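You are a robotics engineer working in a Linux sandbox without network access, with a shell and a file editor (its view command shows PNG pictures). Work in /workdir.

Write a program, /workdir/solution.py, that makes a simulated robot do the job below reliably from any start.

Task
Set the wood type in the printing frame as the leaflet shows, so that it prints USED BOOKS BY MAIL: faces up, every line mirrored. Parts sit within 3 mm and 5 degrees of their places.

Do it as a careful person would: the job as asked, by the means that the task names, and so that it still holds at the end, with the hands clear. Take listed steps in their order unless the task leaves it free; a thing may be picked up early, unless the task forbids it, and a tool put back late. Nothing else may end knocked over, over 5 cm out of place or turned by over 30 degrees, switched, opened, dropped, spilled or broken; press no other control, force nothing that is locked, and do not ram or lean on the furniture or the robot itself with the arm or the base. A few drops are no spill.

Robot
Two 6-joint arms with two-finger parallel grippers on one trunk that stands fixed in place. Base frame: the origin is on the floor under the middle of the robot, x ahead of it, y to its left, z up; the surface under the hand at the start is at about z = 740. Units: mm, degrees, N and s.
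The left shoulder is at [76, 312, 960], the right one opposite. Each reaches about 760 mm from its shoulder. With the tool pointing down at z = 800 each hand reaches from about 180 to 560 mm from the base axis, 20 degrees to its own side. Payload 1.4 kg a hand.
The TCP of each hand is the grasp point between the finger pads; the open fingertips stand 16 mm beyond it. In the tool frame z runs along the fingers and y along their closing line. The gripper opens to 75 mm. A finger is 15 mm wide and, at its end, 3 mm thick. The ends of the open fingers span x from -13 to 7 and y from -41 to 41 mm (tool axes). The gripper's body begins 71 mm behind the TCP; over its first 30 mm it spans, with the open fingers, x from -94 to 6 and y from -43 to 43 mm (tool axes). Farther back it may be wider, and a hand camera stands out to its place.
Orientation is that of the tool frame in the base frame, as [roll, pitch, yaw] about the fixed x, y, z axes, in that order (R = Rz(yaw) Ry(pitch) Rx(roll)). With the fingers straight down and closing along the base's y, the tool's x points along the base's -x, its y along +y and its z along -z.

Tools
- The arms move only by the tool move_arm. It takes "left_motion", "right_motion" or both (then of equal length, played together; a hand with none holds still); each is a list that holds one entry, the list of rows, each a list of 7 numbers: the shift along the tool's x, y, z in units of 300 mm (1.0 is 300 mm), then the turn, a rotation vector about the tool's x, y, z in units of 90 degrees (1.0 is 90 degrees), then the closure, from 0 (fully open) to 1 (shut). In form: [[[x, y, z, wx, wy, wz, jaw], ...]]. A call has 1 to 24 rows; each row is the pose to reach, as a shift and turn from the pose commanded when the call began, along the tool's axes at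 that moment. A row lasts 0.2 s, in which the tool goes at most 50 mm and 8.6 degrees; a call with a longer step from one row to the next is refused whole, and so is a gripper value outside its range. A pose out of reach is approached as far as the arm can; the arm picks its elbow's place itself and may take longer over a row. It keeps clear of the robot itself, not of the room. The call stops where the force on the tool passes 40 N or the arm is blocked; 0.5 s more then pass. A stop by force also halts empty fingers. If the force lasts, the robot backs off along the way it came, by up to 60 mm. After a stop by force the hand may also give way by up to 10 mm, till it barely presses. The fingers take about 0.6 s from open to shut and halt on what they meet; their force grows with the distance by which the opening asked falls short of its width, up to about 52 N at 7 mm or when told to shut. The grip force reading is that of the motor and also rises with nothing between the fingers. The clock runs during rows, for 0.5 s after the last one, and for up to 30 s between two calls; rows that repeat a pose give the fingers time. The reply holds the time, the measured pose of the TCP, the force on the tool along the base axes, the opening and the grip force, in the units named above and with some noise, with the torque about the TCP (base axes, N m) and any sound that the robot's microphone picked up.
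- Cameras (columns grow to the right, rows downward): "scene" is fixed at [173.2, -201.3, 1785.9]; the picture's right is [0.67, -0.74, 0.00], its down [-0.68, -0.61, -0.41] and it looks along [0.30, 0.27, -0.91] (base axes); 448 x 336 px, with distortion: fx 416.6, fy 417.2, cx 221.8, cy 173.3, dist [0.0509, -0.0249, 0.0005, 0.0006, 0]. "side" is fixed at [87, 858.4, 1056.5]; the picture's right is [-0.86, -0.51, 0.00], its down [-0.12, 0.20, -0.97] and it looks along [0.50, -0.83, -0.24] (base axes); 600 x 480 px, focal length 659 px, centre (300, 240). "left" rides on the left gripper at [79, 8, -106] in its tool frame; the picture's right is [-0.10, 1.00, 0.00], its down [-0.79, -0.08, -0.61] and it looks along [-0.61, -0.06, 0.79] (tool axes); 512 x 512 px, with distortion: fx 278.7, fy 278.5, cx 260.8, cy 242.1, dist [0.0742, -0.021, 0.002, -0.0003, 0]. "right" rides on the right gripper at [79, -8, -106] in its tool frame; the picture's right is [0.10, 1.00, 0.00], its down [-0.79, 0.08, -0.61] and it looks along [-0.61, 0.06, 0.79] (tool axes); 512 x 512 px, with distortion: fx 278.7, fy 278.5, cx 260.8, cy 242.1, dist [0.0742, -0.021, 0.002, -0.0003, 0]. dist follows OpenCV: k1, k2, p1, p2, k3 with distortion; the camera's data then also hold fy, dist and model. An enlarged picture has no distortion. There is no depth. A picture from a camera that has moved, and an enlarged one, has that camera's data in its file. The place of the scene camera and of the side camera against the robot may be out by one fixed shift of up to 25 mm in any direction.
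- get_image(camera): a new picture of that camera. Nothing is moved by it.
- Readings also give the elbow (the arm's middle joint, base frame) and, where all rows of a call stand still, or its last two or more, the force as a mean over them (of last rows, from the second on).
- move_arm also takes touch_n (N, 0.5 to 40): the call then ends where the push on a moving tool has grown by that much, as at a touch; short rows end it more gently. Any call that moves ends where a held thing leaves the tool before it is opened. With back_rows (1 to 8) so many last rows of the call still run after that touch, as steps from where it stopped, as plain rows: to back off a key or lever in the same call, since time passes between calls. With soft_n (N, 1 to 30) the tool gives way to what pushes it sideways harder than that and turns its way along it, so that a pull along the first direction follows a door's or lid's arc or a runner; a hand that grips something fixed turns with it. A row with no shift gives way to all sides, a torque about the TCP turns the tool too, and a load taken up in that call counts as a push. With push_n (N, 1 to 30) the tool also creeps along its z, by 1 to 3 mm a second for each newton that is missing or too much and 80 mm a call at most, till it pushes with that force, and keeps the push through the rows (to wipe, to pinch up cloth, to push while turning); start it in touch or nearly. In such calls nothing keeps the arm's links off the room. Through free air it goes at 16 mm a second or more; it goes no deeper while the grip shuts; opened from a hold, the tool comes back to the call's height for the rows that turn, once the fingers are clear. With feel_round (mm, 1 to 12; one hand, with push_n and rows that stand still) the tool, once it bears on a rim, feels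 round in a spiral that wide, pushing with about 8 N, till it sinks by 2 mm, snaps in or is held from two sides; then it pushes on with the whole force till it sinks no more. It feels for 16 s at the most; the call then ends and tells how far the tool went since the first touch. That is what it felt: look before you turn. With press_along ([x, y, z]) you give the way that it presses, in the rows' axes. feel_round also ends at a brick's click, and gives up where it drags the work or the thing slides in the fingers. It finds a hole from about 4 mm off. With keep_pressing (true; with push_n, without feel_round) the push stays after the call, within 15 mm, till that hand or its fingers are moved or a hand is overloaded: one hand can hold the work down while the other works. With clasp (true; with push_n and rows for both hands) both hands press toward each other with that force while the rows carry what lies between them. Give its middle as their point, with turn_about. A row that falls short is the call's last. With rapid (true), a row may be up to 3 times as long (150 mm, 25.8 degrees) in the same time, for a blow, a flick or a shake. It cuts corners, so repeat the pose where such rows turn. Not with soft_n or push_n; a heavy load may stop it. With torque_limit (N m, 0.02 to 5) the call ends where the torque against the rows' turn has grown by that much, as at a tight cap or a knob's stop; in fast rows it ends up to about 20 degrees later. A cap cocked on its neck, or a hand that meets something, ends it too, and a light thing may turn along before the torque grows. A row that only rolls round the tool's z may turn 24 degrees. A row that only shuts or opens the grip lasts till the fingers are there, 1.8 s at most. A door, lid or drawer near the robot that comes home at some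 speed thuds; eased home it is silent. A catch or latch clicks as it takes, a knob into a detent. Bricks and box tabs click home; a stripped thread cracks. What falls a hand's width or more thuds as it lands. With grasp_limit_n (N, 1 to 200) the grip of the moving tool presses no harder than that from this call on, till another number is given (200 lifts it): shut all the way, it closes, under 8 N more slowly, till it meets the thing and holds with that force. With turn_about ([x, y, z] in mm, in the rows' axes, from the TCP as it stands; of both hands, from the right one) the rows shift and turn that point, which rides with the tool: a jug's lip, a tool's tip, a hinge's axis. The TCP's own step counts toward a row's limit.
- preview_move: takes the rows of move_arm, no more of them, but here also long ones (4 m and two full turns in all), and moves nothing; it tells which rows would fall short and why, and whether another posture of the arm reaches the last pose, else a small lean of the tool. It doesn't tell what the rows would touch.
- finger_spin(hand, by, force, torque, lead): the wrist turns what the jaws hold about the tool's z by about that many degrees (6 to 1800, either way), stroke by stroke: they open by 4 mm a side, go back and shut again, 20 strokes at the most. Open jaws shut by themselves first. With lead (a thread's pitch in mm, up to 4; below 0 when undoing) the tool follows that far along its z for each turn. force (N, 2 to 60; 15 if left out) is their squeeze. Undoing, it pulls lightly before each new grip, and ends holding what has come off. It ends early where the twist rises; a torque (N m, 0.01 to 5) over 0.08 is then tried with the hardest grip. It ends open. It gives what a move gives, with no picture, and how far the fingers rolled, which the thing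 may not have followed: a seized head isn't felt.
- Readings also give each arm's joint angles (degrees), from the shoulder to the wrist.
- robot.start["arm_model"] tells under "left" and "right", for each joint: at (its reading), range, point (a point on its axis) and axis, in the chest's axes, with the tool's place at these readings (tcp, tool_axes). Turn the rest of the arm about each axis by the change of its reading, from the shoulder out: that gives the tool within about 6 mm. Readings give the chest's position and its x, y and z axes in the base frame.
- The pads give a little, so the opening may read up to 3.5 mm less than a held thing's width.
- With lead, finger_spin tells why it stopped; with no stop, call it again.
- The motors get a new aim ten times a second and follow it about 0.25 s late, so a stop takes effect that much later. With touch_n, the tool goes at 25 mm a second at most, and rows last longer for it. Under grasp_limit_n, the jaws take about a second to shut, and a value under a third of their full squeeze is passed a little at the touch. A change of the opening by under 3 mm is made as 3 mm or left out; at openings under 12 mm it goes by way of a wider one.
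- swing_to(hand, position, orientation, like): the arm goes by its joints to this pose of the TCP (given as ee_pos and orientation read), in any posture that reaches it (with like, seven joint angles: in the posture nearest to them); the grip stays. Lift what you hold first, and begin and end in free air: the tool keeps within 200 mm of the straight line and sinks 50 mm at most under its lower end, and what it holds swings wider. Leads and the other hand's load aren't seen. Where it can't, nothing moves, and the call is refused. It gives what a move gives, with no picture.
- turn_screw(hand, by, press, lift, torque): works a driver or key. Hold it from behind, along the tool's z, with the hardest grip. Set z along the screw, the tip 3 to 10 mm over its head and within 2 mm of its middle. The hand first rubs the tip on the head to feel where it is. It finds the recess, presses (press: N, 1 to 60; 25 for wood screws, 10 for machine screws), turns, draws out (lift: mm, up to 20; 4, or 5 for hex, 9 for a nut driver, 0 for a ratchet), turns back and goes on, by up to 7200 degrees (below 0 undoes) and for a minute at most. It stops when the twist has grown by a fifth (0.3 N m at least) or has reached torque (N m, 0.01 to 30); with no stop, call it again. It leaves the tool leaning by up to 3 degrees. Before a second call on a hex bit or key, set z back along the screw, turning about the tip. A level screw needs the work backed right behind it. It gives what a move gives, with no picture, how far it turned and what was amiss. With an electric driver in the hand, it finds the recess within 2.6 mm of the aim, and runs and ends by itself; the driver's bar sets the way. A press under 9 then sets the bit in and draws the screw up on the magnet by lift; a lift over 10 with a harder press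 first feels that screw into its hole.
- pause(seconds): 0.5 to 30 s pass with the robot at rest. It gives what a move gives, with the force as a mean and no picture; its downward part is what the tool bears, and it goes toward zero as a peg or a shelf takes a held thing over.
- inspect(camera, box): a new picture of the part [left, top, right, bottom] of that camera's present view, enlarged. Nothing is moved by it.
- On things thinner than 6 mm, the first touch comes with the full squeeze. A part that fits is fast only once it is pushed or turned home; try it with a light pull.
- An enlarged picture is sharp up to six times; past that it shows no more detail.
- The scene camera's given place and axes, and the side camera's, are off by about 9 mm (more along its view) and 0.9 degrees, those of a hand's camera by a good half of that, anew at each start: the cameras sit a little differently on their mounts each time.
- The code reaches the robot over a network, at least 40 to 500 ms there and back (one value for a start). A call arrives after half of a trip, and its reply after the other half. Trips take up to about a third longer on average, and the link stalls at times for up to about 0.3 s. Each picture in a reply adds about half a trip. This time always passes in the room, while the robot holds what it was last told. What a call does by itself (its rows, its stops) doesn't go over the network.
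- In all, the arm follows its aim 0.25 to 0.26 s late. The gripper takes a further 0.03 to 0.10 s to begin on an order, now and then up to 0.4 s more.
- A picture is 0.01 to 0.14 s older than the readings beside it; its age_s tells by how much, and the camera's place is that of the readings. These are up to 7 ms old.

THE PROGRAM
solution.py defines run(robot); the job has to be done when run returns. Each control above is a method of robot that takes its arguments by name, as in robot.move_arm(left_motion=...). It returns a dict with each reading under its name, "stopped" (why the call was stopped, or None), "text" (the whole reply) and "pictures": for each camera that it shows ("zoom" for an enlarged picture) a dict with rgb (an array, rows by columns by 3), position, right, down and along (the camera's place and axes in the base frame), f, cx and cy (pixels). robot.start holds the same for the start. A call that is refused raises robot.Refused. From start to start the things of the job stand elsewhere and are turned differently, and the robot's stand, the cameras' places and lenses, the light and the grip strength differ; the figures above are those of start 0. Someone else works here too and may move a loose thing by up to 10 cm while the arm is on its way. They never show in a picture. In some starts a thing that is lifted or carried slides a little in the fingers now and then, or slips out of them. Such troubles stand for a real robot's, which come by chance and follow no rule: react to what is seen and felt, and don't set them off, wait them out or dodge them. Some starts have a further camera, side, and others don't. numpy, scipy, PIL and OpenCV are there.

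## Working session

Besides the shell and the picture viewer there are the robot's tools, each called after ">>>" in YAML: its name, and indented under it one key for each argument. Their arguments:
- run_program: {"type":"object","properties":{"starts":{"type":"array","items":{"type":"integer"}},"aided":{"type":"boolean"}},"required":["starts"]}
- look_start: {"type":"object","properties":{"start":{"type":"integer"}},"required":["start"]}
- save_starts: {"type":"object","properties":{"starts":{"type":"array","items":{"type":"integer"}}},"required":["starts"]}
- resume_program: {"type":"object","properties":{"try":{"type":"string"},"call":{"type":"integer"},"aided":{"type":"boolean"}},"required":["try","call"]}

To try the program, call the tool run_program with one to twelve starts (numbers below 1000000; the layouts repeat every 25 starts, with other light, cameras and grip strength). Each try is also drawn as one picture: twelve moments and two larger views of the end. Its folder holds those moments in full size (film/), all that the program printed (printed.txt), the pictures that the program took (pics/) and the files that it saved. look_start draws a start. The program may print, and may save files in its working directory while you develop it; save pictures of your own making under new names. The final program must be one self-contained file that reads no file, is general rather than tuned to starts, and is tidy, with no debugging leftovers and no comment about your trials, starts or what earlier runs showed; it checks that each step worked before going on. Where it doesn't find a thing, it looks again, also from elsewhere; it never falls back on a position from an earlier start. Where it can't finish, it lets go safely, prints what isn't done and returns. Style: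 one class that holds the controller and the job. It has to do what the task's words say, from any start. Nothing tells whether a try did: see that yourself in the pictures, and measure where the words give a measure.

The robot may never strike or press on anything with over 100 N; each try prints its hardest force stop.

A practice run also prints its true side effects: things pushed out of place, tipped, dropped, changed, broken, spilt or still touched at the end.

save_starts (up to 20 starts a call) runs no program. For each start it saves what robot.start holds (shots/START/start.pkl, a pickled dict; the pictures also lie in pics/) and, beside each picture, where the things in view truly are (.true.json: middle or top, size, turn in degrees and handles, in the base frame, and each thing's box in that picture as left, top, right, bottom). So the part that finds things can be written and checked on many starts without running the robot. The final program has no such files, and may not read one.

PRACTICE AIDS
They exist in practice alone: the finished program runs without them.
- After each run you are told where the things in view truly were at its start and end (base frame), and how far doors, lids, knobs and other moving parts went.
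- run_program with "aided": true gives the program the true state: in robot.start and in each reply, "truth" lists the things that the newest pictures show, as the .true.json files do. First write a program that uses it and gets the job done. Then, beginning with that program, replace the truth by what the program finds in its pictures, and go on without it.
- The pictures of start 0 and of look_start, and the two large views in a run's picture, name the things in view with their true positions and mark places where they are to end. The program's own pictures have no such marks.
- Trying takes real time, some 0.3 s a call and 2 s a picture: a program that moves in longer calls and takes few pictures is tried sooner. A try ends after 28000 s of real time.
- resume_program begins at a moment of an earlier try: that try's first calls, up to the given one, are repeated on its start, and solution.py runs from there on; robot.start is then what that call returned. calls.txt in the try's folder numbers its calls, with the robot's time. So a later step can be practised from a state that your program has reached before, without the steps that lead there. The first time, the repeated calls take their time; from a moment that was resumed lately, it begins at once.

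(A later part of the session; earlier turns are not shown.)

>>> run_program:
  starts: [1]

```text
start 1: the program ran to its end; ended at 230 s after 122 calls; force stops 0; side effects: none; picture: runs/015_start1/film.png
truly, at the start (base frame, mm): printing frame middle [520.0, 99.0, 749.0], turned 114.0 degrees; star block middle [635.0, 370.0, 756.0], turned -89.0 degrees; letter u block middle [536.0, 348.0, 756.0], turned 88.0 degrees; letter s block middle [475.0, 298.0, 756.0], turned -90.0 degrees; letter e block middle [555.0, 442.0, 756.0], turned -88.0 degrees; letter d block middle [475.0, -210.0, 756.0], turned -88.0 degrees; star block middle [635.0, -138.0, 756.0], turned -89.0 degrees; large letter b block middle [475.0, 442.0, 756.0], turned -87.0 degrees; large letter o block middle [555.0, -138.0, 756.0], turned -94.0 degrees; large letter o block middle [555.0, 298.0, 756.0], turned -95.0 degrees; large letter k block middle [475.0, -282.0, 756.0], turned -86.0 degrees; large letter s block middle [635.0, 442.0, 756.0], turned -89.0 degrees; letter b block middle [475.0, 370.0, 756.0], turned -87.0 degrees; letter y block middle [475.0, -138.0, 756.0], turned -92.0 degrees; blank block middle [555.0, -210.0, 754.0], turned -89.0 degrees; letter m block middle [635.0, 298.0, 756.0], turned -93.0 degrees
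truly, at the end (base frame, mm): printing frame middle [312.0, 9.0, 749.0], turned 118.0 degrees; star block middle [635.0, 370.0, 756.0], turned -89.0 degrees; letter u block middle [536.0, 348.0, 756.0], turned 88.0 degrees; letter s block middle [475.0, 298.0, 756.0], turned -90.0 degrees; letter e block middle [555.0, 442.0, 756.0], turned -88.0 degrees; letter d block middle [475.0, -210.0, 756.0], turned -88.0 degrees; star block middle [635.0, -138.0, 756.0], turned -89.0 degrees; large letter b block middle [475.0, 442.0, 756.0], turned -87.0 degrees; large letter o block middle [555.0, -138.0, 756.0], turned -94.0 degrees; large letter o block middle [555.0, 298.0, 756.0], turned -95.0 degrees; large letter k block middle [475.0, -282.0, 756.0], turned -86.0 degrees; large letter s block middle [635.0, 442.0, 756.0], turned -89.0 degrees; letter b block middle [475.0, 370.0, 756.0], turned -87.0 degrees; letter y block middle [475.0, -138.0, 756.0], turned -92.0 degrees; blank block middle [555.0, -210.0, 754.0], turned -89.0 degrees; letter m block middle [635.0, 298.0, 756.0], turned -93.0 degrees
set 0 real 111 s; calls 122 ; mishaps 0
```

```bash
cd /workdir && ls && wc -l src/*.py dev/* && cat src/a_geom.py
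```

```text
dev
pics
runs
shots
solution.py
src
start0
tmp
   177 src/a_geom.py
   362 src/b_vision.py
   415 src/c_job.py
   440 src/d_blocks.py
    52 dev/base.py
    11 dev/build.sh
     9 dev/dbg.py
    32 dev/e1.py
    31 dev/e2.py
    57 dev/e3.py
    39 dev/e4.py
    22 dev/e5.py
    45 dev/ex.py
    99 dev/harness.py
    25 dev/lib.py
    16 dev/sheet.py
    13 dev/show.py
    21 dev/t1.py
    15 dev/t10.py
    26 dev/t11.py
    16 dev/t12.py
    21 dev/t2.py
    15 dev/t3.py
    35 dev/t4.py
    14 dev/t5.py
    17 dev/t6.py
    11 dev/t7.py
    26 dev/t8.py
     7 dev/t9.py
    53 dev/t_blocks.py
    41 dev/t_frame.py
    38 dev/t_geom.py
    27 dev/t_glyph.py
    15 dev/t_glyph2.py
    35 dev/t_kin.py
    16 dev/t_stick.py
   187 dev/vis.py
  2481 total
"""Sets wood type in a printing frame so that it prints USED BOOKS BY MAIL.

Lengths are in mm. A pose is a 4 x 4 matrix. The frame's x runs along its rows and its y toward
the HEAD rail; a block's x runs across its letter, its y toward the letter's top, its z to the face.
"""
from itertools import product
from types import SimpleNamespace as NS

import cv2
import numpy as np
from numpy.linalg import inv, norm
from scipy.optimize import least_squares
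from scipy.spatial.transform import Rotation

# The forme as the leaflet shows it from above: each row's y, its blocks' depth, letters and widths.
LINES = [(58.6, 36, "*DESU*", (32, 27, 21, 24, 28, 32)),
         (0.0, 48, "SKOOB", (29, 33, 35, 35, 32)),
         (-58.6, 36, "LIAM YB", (22, 13, 29, 34, 15, 26, 25))]
SYMMETRIC = "*OI "
BODY_H, TYPE_H = 20.0, 23.0
FLOOR, RIM, HALF_ROW, PLAY = 7.0, 19.0, 83.0, 0.6
TABLE = 740.0

# Mirrored outlines, in per cent of the half size of the letter.
GLYPHS = {
    "*": "0,-93 -28,-44 -89,-46 -56,0 -89,46 -28,44 0,93 28,44 89,46 56,0 89,-46 28,-44",
    "A": "-100,-100 -63,100 63,100 100,-100 29,-100 23,-68 -23,-68 -29,-100/-17,-35 17,-35 0,70",
    "B": "-68,-91 -89,-76 -100,-49 -100,-25 -92,-6 -78,5 -55,11 -83,21 -95,34 -95,64 -85,82 -64,94 "
         "-34,100 100,100 100,-100 -21,-100 -46,-97/20,-66 20,-7 -10,-8 -20,-17 -20,-52 -12,-62/"
         "20,24 20,69 -4,69 -15,63 -15,33 -5,25",
    "D": "-78,-87 -95,-66 -100,-39 -100,61 -89,80 -68,93 -36,100 100,100 100,-100 -25,-100 -51,-97/"
         "18,-65 18,66 -12,63 -20,51 -20,-54 -12,-62",
    "E": "-100,-100 -100,-61 -1,-61 -1,-15 -90,-15 -90,23 -1,23 -1,61 -94,61 -94,100 100,100 100,-100",
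    "I": "-100,-100 -100,100 100,100 100,-100",
    "K": "-100,-100 -48,8 -90,100 -13,100 23,22 23,100 100,100 100,-100 23,-100 23,-8 -20,-100",
    "L": "-100,-100 -100,-65 0,-65 0,100 100,100 100,-100",
    "M": "-100,-100 -100,100 -22,100 0,-24 22,100 100,100 100,-100 53,-100 53,38 23,-100 -23,-100 "
         "-53,38 -53,-100",
    "O": "-42,-97 -74,-87 -90,-73 -100,-50 -100,50 -90,75 -74,87 -42,97 0,100 42,97 74,87 90,75 "
         "100,50 100,-50 90,-73 74,-87 42,-97 0,-100/0,-64 14,-60 19,-50 19,50 14,60 0,64 -14,60 "
         "-19,50 -19,-50 -14,-60",
    "S": "-31,-100 -67,-91 -86,-78 -100,-55 -100,-28 -91,-15 -77,-3 11,41 21,53 11,63 -6,64 -16,56 "
         "-16,42 -96,42 -96,56 -84,78 -62,92 -23,100 23,100 62,92 85,80 97,61 97,39 75,15 -9,-27 "
         "-19,-38 -19,-58 -3,-64 14,-61 19,-53 19,-25 99,-25 98,-58 85,-79 62,-92 22,-100",
    "U": "-75,-87 -93,-70 -100,-52 -100,100 -21,100 -21,-50 -14,-61 0,-64 14,-61 21,-50 21,100 "
         "100,100 100,-52 93,-70 75,-87 39,-97 0,-100 -39,-97",
    "Y": "-37,-100 -37,-33 -100,100 -23,100 0,35 23,100 100,100 37,-33 37,-100",
}

# Materials and their colours as log(red / green), log(blue / green).
GROUND, STEEL, BROWN, RED, WOOD, INK = range(6)
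CHROMA = np.array([[-.3, -.15], [-.02, .05], [.26, -.2], [.95, -.12], [.23, -.5], [0, 0]])
PALE = np.array([.02, -.07])


# ---------------------------------------------------------------- geometry

def pose(R=np.eye(3), p=(0, 0, 0)):
    T = np.eye(4)
    T[:3, :3], T[:3, 3] = R, p
    return T


def shift(*p):
    return pose(p=p)


def rotation(vector):
    return cv2.Rodrigues(np.asarray(vector, float))[0]


def about(axis, degrees):
    return rotation(np.radians(degrees) * np.eye(3)["xyz".index(axis)])


def turn_of(T):
    return Rotation.from_matrix(T[:3, :3]).as_rotvec(degrees=True)


def yaw_of(T):
    return np.degrees(np.arctan2(T[1, 0] - T[0, 1], T[0, 0] + T[1, 1]))


def tilt_of(T):
    return np.degrees(np.arccos(np.clip(T[2, 2], -1, 1)))


def apply(T, points):
    return np.asarray(points, float) @ T[:3, :3].T + T[:3, 3]


def nudge(T, d):
    """T shifted (mm) and turned (degrees) in its own axes."""
    return T @ pose(rotation(np.radians(d[3:])), d[:3])


def offset(A, B):
    """The nudge that takes A to B."""
    D = inv(A) @ B
    return np.r_[D[:3, 3], turn_of(D)]


def downward(yaw, tilt=0):
    """A hand's orientation: fingers down, then leaning away from the camera's side by tilt."""
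    return about("z", yaw) @ np.diag([-1., 1., -1.]) @ about("y", -tilt)


def pinch_pose(R, point, height):
    """The hand's pose in orientation R with its pads over point and its fingertips down at height."""
    lowest = min((R @ [corner, 0, 16])[2] for corner in (-7, 6))
    return pose(R, np.r_[point - (R @ [-2, 0, 12])[:2], height - lowest])


def angle_about(axis, a, b):
    return np.arctan2(axis @ np.cross(a, b), a @ b - (a @ axis) * (b @ axis))


# ---------------------------------------------------------------- arm kinematics

JOINTS = [0, 1, 3, 4, 5, 6]
JOINT_MARGIN = np.array([10, 5, 14, 3, 10, 5])
BEAM_FRONT, BEAM_TOP = 140.0, 930.0
HAND = np.array([[x, y, z] for x, y, z in product((10, -94), (-60, 60), (-71, -150))] + [[100, 0, -106]])


def make_chain(model, chest):
    axes = np.array(model["axis"])[JOINTS] @ chest[:3, :3].T
    axes /= norm(axes, axis=1, keepdims=True)
    points = apply(chest, np.array(model["point"])[JOINTS])
    tip = chest @ pose(Rotation.from_matrix(np.transpose(model["tool_axes"])).as_matrix(), model["tcp"])
    return NS(at=np.radians(model["at"])[JOINTS], limits=np.radians(model["range"])[JOINTS], axes=axes,
              points=points, tip=tip, wrist=points[4] + axes[4] * (axes[4] @ (points[5] - points[4])))


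def forward(chain, q):
    """The tool's pose, and the lever (m) of the hand's weight about each joint."""
    T, axes, points = np.eye(4), [], []
    for axis, point, angle in zip(chain.axes, chain.points, q - chain.at):
        axes.append(T[:3, :3] @ axis)
        points.append(apply(T, point))
        R = rotation(axis * angle)
        T = T @ pose(R, point - R @ point)
    T = T @ chain.tip
    axes, reach = np.array(axes), apply(T, [-40, 0, -110]) - np.array(points)
    return T, (axes[:, 1] * reach[:, 0] - axes[:, 0] * reach[:, 1]) / 1000


def inverse(chain, T):
    """Joint angles for a pose of the tool, elbow up; the arm is stretched out if that is too far."""
    (swivel, pitch, _, _, lean, roll), (base, shoulder, elbow, knuckle, _, _) = chain.axes, chain.points
    M = T @ inv(chain.tip)
    wrist = apply(M, chain.wrist) - base
    d1 = angle_about(swivel, chain.wrist - base, wrist)
    back = rotation(-swivel * d1)
    R = back @ M[:3, :3]
    now = angle_about(lean, pitch, roll)
    d5 = np.sign(now) * np.arccos(np.clip(pitch @ R @ roll, -1, 1)) - now
    d234 = angle_about(pitch, rotation(lean * d5) @ roll, R @ roll)
    d6 = angle_about(roll, lean, rotation(-lean * d5) @ rotation(-pitch * d234) @ R @ lean)
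    span = back @ wrist + base + rotation(pitch * d234) @ (knuckle - chain.wrist) - shoulder
    upper, fore = elbow - shoulder, knuckle - elbow
    now = angle_about(pitch, upper, fore)
    cosine = (span @ span - upper @ upper - fore @ fore) / (2 * norm(upper) * norm(fore))
    d3 = np.sign(now) * np.arccos(np.clip(cosine, -1, 1)) - now
    d2 = angle_about(pitch, upper + rotation(pitch * d3) @ fore, span)
    return (chain.at + [d1, d2, d3, d234 - d2 - d3, d5, d6] + np.pi) % (2 * np.pi) - np.pi


def joint_error(chain, flaws, q):
    """True minus read joint angles: a fixed offset plus the sag under the hand's weight."""
    return np.radians(flaws[:6] + np.r_[0, flaws[6:9], 0, 0] * forward(chain, q)[1])


def true_pose(chain, flaws, q, T):
    """Where something on the hand truly is that the readings put at T; the last flaws shift the whole arm."""
    return shift(*flaws[9:]) @ forward(chain, q + joint_error(chain, flaws, q))[0] @ inv(forward(chain, q)[0]) @ T
```

```bash
cd /workdir && cat src/b_vision.py
```

```text
# ---------------------------------------------------------------- models of the things

def line_points(a, b, step, margin):
    length = norm(b - a)
    count = int(round((length - 2 * margin) / step))
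    if count < 1:
        count, margin = 1, 0
    along = margin + (np.arange(count) + .5) / count * (length - 2 * margin)
    return np.hstack([a + np.outer(along / length, b - a), np.tile((b - a) / length, (count, 1))])


def make_shape(boxes, step, bevel, glyph=(), ink=INK):
    """Boxes (low corner, high corner, material) and a raised letter, with points along their edges."""
    low, high = (np.array([box[k] for box in boxes], float) for k in (0, 1))
    points = []
    for (lo, hi), axis, corner in product(zip(low, high), range(3), range(4)):
        a = np.where([(corner >> ((k - axis - 1) % 3)) & 1 for k in range(3)], hi - bevel, lo + bevel)
        b = a.copy()
        a[axis], b[axis] = lo[axis], hi[axis]
        points.append(line_points(a, b, min(step, (hi[axis] - lo[axis]) / 5), 1.2))
    face = None
    if glyph:
        face = np.zeros((501, 501), np.uint8)
        cv2.fillPoly(face, [np.round((g * 10 + 250) * 16).astype(np.int32) for g in glyph], 1, shift=4)
        for outline, z in product(glyph, (BODY_H, TYPE_H)):
            points += [line_points(np.r_[a, z], np.r_[b, z], step, .3)
                       for a, b in zip(outline, np.roll(outline, -1, 0))]
    points = np.vstack(points)
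    return NS(low=low, high=high, stuff=np.array([box[2] for box in boxes]), glyph=glyph, face=face, ink=ink,
              corners=np.array(list(product(*zip(low.min(0), high.max(0))))),
              points=points[:, :3], tangents=points[:, 3:])


def frame_shape():
    x, y, inner = HALF_ROW + 14, 91, 77
    boxes = [((-x, -y, 4), (x, y, FLOOR), STEEL),
             ((-x, -y, FLOOR), (-HALF_ROW, y, RIM), STEEL), ((HALF_ROW, -y, FLOOR), (x, y, RIM), STEEL)]
    for near, far, stuff in ((-y, -inner, STEEL), (-40.3, -24.3, BROWN), (24.3, 40.3, BROWN), (inner, y, RED)):
        boxes.append(((-HALF_ROW, near, FLOOR), (HALF_ROW, far, RIM), stuff))
    return make_shape(boxes, 4, .15)


def block_shape(letter, width, depth):
    size = np.array([width - 4, depth - 5]) / 200
    glyph = [np.array([point.split(",") for point in outline.split()], float) * size
             for outline in GLYPHS.get(letter, "").split("/") if outline]
    box = ((-width / 2, -depth / 2, 0), (width / 2, depth / 2, BODY_H), WOOD)
    shape = make_shape([box], 2, .2, glyph, RED if letter == "*" else INK)
    shape.letter, shape.width, shape.depth = letter, width, depth
    shape.name = {"*": "star", " ": "blank"}.get(letter, ("large " if depth > 40 else "") + letter)
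    return shape


def middle(block):
    return apply(block.T, [0, 0, BODY_H / 2])


def without(items, item):
    """The list without the first occurrence of that very item."""
    k = next((k for k, other in enumerate(items) if other is item), len(items))
    return items[:k] + items[k + 1:]


def finger_points(opening, sign, grow=0.0):
    """The corners of one finger in the tool's axes."""
    section = [(6, 0, 16), (-7, 0, 16), (6, 4, 16), (-7, 4, 16), (6, 0, -60), (6, 28, -60), (-80, 0, -60), (-80, 28, -60)]
    return np.array([(x + grow * np.sign(x), sign * (opening / 2 + y + (grow if y else -grow)), z + grow)
                     for x, y, z in section])


def cast(bodies, eye, directions):
    """Distance, material and face of the first surface that each ray meets."""
    count = len(directions)
    best, stuff, face = np.full(count, np.inf), np.full(count, GROUND), np.zeros(count, int)
    for k, body in enumerate(bodies):
        shape, R = body.shape, body.T[:3, :3]
        start, way = (eye - body.T[:3, 3]) @ R, directions @ R
        way = np.where(np.abs(way) < 1e-9, 1e-9, way)
        a, b = (shape.low - start) / way[:, None], (shape.high - start) / way[:, None]
        near = np.minimum(a, b)
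        t = near.max(2)
        t[(t > np.maximum(a, b).min(2)) | (t < 0)] = np.inf
        rows, box = np.arange(count), t.argmin(1)
        hit = t[rows, box] < best
        best[hit], stuff[hit] = t[rows, box][hit], shape.stuff[box][hit]
        face[hit] = (near[rows, box].argmax(1) + 3 * box + 30 * k + 1)[hit]
        if shape.glyph:
            t = (np.linspace(TYPE_H, BODY_H, 9) - start[2]) / way[:, 2:]
            cell = np.clip(np.round((start[:2] + t[..., None] * way[:, None, :2]) * 10 + 250), 0, 500).astype(int)
            t = np.where((shape.face[cell[..., 1], cell[..., 0]] > 0) & (t > 0), t, np.inf).min(1)
            hit = t <= np.minimum(best + 1e-6, 1e9)
            best[hit], stuff[hit], face[hit] = t[hit], shape.ink, -1
    return best, stuff, face


# ---------------------------------------------------------------- pictures

def camera_pose(picture):
    axes = np.transpose([picture["right"], picture["down"], picture["along"]])
    return pose(Rotation.from_matrix(axes).as_matrix(), picture["position"])


def make_view(picture, T, gain):
    rgb = (np.asarray(picture["rgb"]) * gain).astype(np.float32)
    return NS(rgb=rgb, T=T, f=float(picture["f"]), c=np.array([picture["cx"], picture["cy"]]) - .5,
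              free=np.ones(rgb.shape[:2], np.float32))


def project(view, points):
    C = apply(inv(view.T), points)
    return C[..., :2] / np.maximum(C[..., 2:], 1e-3) * view.f + view.c


def rays(view, uv):
    way = np.concatenate([(uv - view.c) / view.f, np.ones(uv.shape[:-1] + (1,))], -1) @ view.T[:3, :3].T
    return way / norm(way, axis=-1, keepdims=True)


def sample(image, uv):
    uv = uv.astype(np.float32)
    return cv2.remap(image, uv[..., 0], uv[..., 1], cv2.INTER_LINEAR, borderMode=cv2.BORDER_CONSTANT)


def blank_out(view, points):
    hull = cv2.convexHull(np.clip(project(view, points), -1e4, 1e4).astype(np.int32))
    cv2.fillConvexPoly(view.free, hull, 0)


def chroma(rgb):
    return np.log((rgb[..., ::2] + 4) / (rgb[..., 1:2] + 4))


def white_balance(rgb):
    """Gains that give the picture's bright parts the colour of the pale table."""
    pixels = np.asarray(rgb, np.float32).reshape(-1, 3)
    pixels = pixels[pixels.max(1) < 250]
    cast_off = np.median(chroma(pixels[pixels[:, 1] >= np.percentile(pixels[:, 1], 70)]), 0) - PALE
    return np.exp(-np.insert(np.clip(cast_off, -.25, .25), 1, 0))


def woodness(rgb):
    """1 on bare wood, 0 on ink, steel, trays and table."""
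    red, blue = np.moveaxis(chroma(rgb), -1, 0)
    return np.clip(np.minimum.reduce([(-blue - .12) / .25, (red + .15) / .17, (.75 - red) / .2]), 0, 1)


def rectify(view, centre, half, res):
    """The picture as a level map about centre, and where that map is valid."""
    ticks = np.arange(-int(half / res), int(half / res) + 1) * res
    x, y = np.meshgrid(ticks, ticks)
    uv = project(view, np.stack([x, y, 0 * x], -1) + centre)
    pixels = view.f * res / norm(centre - view.T[:3, 3])
    image = cv2.GaussianBlur(view.rgb, (0, 0), pixels / 2.5) if pixels > 1.3 else view.rgb
    return sample(image, uv), sample(view.free, uv) > .99


# ---------------------------------------------------------------- fitting a model's edges

def visible_edges(view, body, others, held):
    """The model's edge points that show cleanly, with the materials on their two sides."""
    points, eye = body.shape.points, view.T[:3, 3]
    uv = project(view, apply(body.T, points))
    distance = norm(apply(body.T, points) - eye, axis=1)
    tangent = project(view, apply(body.T, points + .1 * body.shape.tangents)) - uv
    size = norm(tangent, axis=1)
    normal = tangent[:, ::-1] * [1, -1] / np.maximum(size, 1e-9)[:, None]
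    keep = (uv > 4).all(1) & (uv < np.array(view.free.shape[::-1]) - 5).all(1) & (size > .025 * view.f / distance)
    if not held:
        keep &= sample(view.free, uv[None])[0] > .99
    i = np.flatnonzero(keep)
    near = .45 * view.f / distance[i]
    far = np.maximum(2.2, near * 1.5)
    probes = uv[i] + np.stack([-far, -near, 0 * near, near, far])[..., None] * normal[i]
    depth, stuff, face = (a.reshape(5, -1) for a in cast([body, *others], eye, rays(view, probes).reshape(-1, 3)))
    clean = (depth[2] > distance[i] - 1.3) & (stuff[0] == stuff[1]) & (stuff[3] == stuff[4]) & (face[1] != face[3])
    clean &= (stuff[1] != stuff[3]) | ((face[0] == face[1]) & (face[3] == face[4]))
    return NS(points=points[i[clean]], normal=normal[i[clean]], change=CHROMA[stuff[3][clean]] - CHROMA[stuff[1][clean]])


def find_edges(view, uv, edges, reach):
    """For each point, the way along its normal to the picture's best matching edge, and a weight."""
    step = max(.5, reach / 12)
    count = int(np.ceil(reach / step)) + 4
    ticks = np.arange(-count, count + 1) * step
    normal = edges.normal[:, None]
    line = uv[:, None] + ticks[:, None] * normal
    profile = np.mean([sample(view.rgb, line + k * step * normal[..., ::-1] * [1, -1]) for k in (-3, -1.5, 0, 1.5, 3)], 0)
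    profile = cv2.blur(profile, (3, 1))
    slope = norm(profile[:, 5:-3] - profile[:, 3:-5], axis=2) / 2
    power = (edges.change ** 2).sum(1)
    plain = power < .12
    seen = chroma(profile[:, 8:]) - chroma(profile[:, :-8])
    match = np.clip((seen * edges.change[:, None]).sum(2) / np.maximum(power, 1e-3)[:, None] * 1.6, 0, 1) ** 2
    match[plain] = 1
    ticks = ticks[4:-4]
    score = np.sqrt(slope / (profile[:, 4:-4].mean(2) + 25)) * match * np.exp(-.5 * (ticks / reach) ** 2)
    score[:, 1:-1] *= (slope[:, 1:-1] >= slope[:, 2:]) & (slope[:, 1:-1] >= slope[:, :-2])
    rows, peak = np.arange(len(uv)), score[:, 1:-1].argmax(1) + 1
    before, top, after = (slope[rows, peak + k] for k in (-1, 0, 1))
    way = ticks[peak] + step * np.clip(.5 * (before - after) / np.minimum(before - 2 * top + after, -1e-6), -1, 1)
    weight = np.clip(score[rows, peak] / .25, 0, 1) ** 2 * np.where(plain, .25 if reach < 4 else .02, 1)
    return way, weight, plain


def fit(view, shape, T, sigma, reach, others=(), held=False):
    """Move a model from T till its edges lie on the picture's.

    sigma tells how far T may be off (mm, degrees), reach how far (mm) edges are sought. The score is the
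    share of the coloured edges that were found where the model has them.
    """
    body = NS(shape=shape, T=T.copy(), score=0., info=None)
    prior = np.diag(1 / np.square(sigma, dtype=float))
    scale = view.f / norm(T[:3, 3] - view.T[:3, 3])
    reach = max(2., reach * scale)
    for window in [*np.geomspace(reach, 2, 2 + int(2 * np.log2(reach / 2))), 2]:
        edges = visible_edges(view, body, others, held)
        if len(edges.points) < 20:
            return body
        normal = edges.normal
        uv = project(view, apply(body.T, edges.points))
        way, weight, plain = find_edges(view, uv, edges, window)
        goal = (uv * normal).sum(1) + way
        for spread in window / np.arange(1, 5):
            C = apply(inv(view.T) @ body.T, edges.points)
            miss = goal - (project(view, apply(body.T, edges.points)) * normal).sum(1)
            pull = np.c_[normal, -(normal * C[:, :2]).sum(1) / C[:, 2]] * (view.f / C[:, 2:])
            pull = pull @ view.T[:3, :3].T @ body.T[:3, :3]
            J = np.c_[pull, np.radians(np.cross(edges.points, pull))]
            w = weight / (1 + (miss / spread) ** 2) ** 2 / (2 * spread) ** 2
            body.info = J.T @ (J * w[:, None]) + prior
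            body.T = nudge(body.T, np.linalg.solve(body.info, J.T @ (w * miss) - prior @ offset(T, body.T)))
    found = (np.abs(miss) < max(1, .35 * scale)) * np.minimum(1, 2 * weight)
    body.score = found[~plain].sum() / max(20, (~plain).sum())
    return body


# ---------------------------------------------------------------- finding things

TIPPED = [about("x", 90), about("x", -90), about("y", 90), about("y", -90), about("x", 180)]


def match_frame(view, centre, half, yaws):
    """The likeliest poses of the frame about centre, by its red rail and brown reglets."""
    res = 2.5
    image, valid = rectify(view, centre + [0, 0, RIM - 2], half + 140, res)
    redness = np.where(valid, np.clip(chroma(image)[..., 0], -.15, .7) * (1 - woodness(image)), 0).astype(np.float32)
    x, y = np.meshgrid(*[np.arange(-56, 57) * res] * 2)
    found = []
    for yaw in yaws:
        u, v, _ = np.moveaxis(np.stack([x, y, 0 * x], -1) @ about("z", yaw), -1, 0)
        inside = (np.abs(u) < HALF_ROW + 14) & (np.abs(v) < 97)
        template = (np.abs(u) < HALF_ROW) * (.7 * (np.abs(v - 84) < 7) + .33 * (np.abs(np.abs(v) - 32.3) < 8))
        template = (template - template[inside].mean()) * inside
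        scores = cv2.matchTemplate(redness, template.astype(np.float32), cv2.TM_CCORR)
        for row, column in np.argwhere(scores >= cv2.dilate(scores, np.ones((17, 17)))):
            place = centre + np.r_[(np.array([column, row]) - len(scores) // 2) * res, 0]
            found.append((scores[row, column], pose(about("z", yaw), place)))
    distinct = []
    for _, T in sorted(found, key=lambda item: -item[0])[:60]:
        if all(norm(offset(T, other) * [.5, 1, 1, 2, 2, 2]) > 25 for other in distinct):
            distinct.append(T)
    return distinct


def match_blocks(view, centre, half, options):
    """Rank (shape, orientation) options for a block that rests near centre by the pattern of its wood."""
    res, size = 1.25, 34
    eye, level = view.T[:3, 3], centre + [0, 0, BODY_H]
    steps = int(half / res)
    image, valid = rectify(view, level, (size + steps + .5) * res, res)
    wood = np.where(valid, woodness(image), .15).astype(np.float32)
    side = 2 * size + 1
    patches = np.lib.stride_tricks.sliding_window_view(wood, (side, side)).reshape(-1, side * side)

    def on_map(T, points):
        way = apply(T, points) - eye
        spot = (eye + way * ((level[2] - eye[2]) / way[:, 2:]) - level)[:, :2] / res + size
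        return np.round((spot * 2 + .5) * 16).astype(np.int32)

    poses, templates, masks = [], [], []
    for shape, R in options:
        T = pose(R, centre - R @ [0, 0, BODY_H / 2])
        T[2, 3] += centre[2] - apply(T, shape.corners)[:, 2].min()
        canvas = np.zeros((2 * side, 2 * side), np.uint8)
        cv2.fillConvexPoly(canvas, cv2.convexHull(on_map(T, shape.corners)), 255, shift=4)
        masks.append(cv2.dilate(canvas[::2, ::2], np.ones((7, 7))).ravel() > 0)
        if shape.glyph and R[:, 2] @ (eye - T[:3, 3]) > BODY_H * 2:
            for z in (BODY_H + 1, TYPE_H):
                cv2.fillPoly(canvas, [on_map(T, np.c_[g, np.full(len(g), z)]) for g in shape.glyph], 0, shift=4)
        templates.append(cv2.blur(cv2.resize(canvas, (side, side), interpolation=cv2.INTER_AREA), (3, 3)).ravel())
        poses.append(T)
    masks, templates = np.array(masks, np.float32), np.array(templates, np.float32)
    areas = masks.sum(1, keepdims=True)
    templates = (templates - (templates * masks).sum(1, keepdims=True) / areas) * masks
    spread = masks @ (patches ** 2).T - (masks @ patches.T) ** 2 / areas
    scores = templates @ patches.T / norm(templates, axis=1, keepdims=True) / np.sqrt(np.maximum(spread, .02 * areas))
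    ranked = []
    for k in np.argsort(-scores.max(1)):
        row, column = divmod(scores[k].argmax(), 2 * steps + 1)
        ranked.append(NS(shape=options[k][0], score=scores[k].max(),
                         T=shift((column - steps) * res, (row - steps) * res, 0) @ poses[k]))
    return ranked


def recognise(view, centre, half, options, others=()):
    """The block that best explains the picture near centre, or None."""
    tried = []
    ranked = match_blocks(view, centre, half, options)
    for guess in ranked:
        if len(tried) == 4 or guess.score < max(.4, ranked[0].score - .12):
            break
        if any(b.shape is guess.shape and norm(offset(b.T, guess.T)[3:]) < 25 for b in tried):
            continue
        block = fit(view, guess.shape, guess.T, [8, 8, 5, 2, 2, 10], 3, others)
        block.rank = block.score + guess.score
        tried.append(block)
    best = max(tried, key=lambda b: b.rank, default=None)
    return best if best and best.score > .6 else None


def in_full_view(view, block):
    """Whether a block shows whole, and from high enough up for its letter to be read."""
    way = view.T[:3, 3] - middle(block)
    shown = sample(view.free, project(view, apply(block.T, block.shape.points))[None])
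    return way[2] > .6 * norm(way) and shown.mean() > .85


def wood_patches(view, centre, half):
    """The middles of the patches of wood in a picture that are about the size of a block."""
    res = 1.5
    image, valid = rectify(view, centre + [0, 0, BODY_H - 4], half, res)
    mask = cv2.morphologyEx(((woodness(image) > .6) & valid).astype(np.uint8), cv2.MORPH_CLOSE, np.ones((5, 5)))
    _, _, stats, _ = cv2.connectedComponentsWithStats(mask)
    middles = []
    for x, y, w, h, area in stats[1:]:
        if area * res ** 2 > 80 and 12 < max(w, h) * res < 150:
            columns, rows = (int(np.ceil(extent * res / 75)) for extent in (w, h))
            for i, j in product(range(columns), range(rows)):
                cell = np.array([x + w * (i + .5) / columns, y + h * (j + .5) / rows]) - len(mask) / 2
                middles.append(centre + np.r_[cell * res, 0])
    return middles


def fingertips(view, guesses):
    """The pixels of the two dark fingertips against a bright ground, or None."""
    grey = cv2.GaussianBlur(view.rgb.mean(2), (0, 0), .8)
    scale = view.f / 150
    tips = []
    for u, v in guesses:
        left, right = (int(np.clip(u + k * 11 * scale, 0, grey.shape[1])) for k in (-1, 1))
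        top, bottom = (int(np.clip(v + k * scale, 0, grey.shape[0])) for k in (-14, 18))
        patch = grey[top:bottom, left:right]
        dark, bright = np.percentile(patch[-3:], 5), np.median(patch[:10])
        _, labels = cv2.connectedComponents((patch < (dark + bright) / 2).astype(np.uint8))
        finger = labels == labels[-1, patch[-1].argmin()]
        row = np.flatnonzero(finger.any(1))[0]
        if bright < 1.7 * dark or row < 3 or row > len(patch) - 8:
            return None
        tips.append([left + np.argwhere(finger[row:row + int(.6 * scale) + 1])[:, 1].mean(), top + row - .5])
    return np.array(tips)
```

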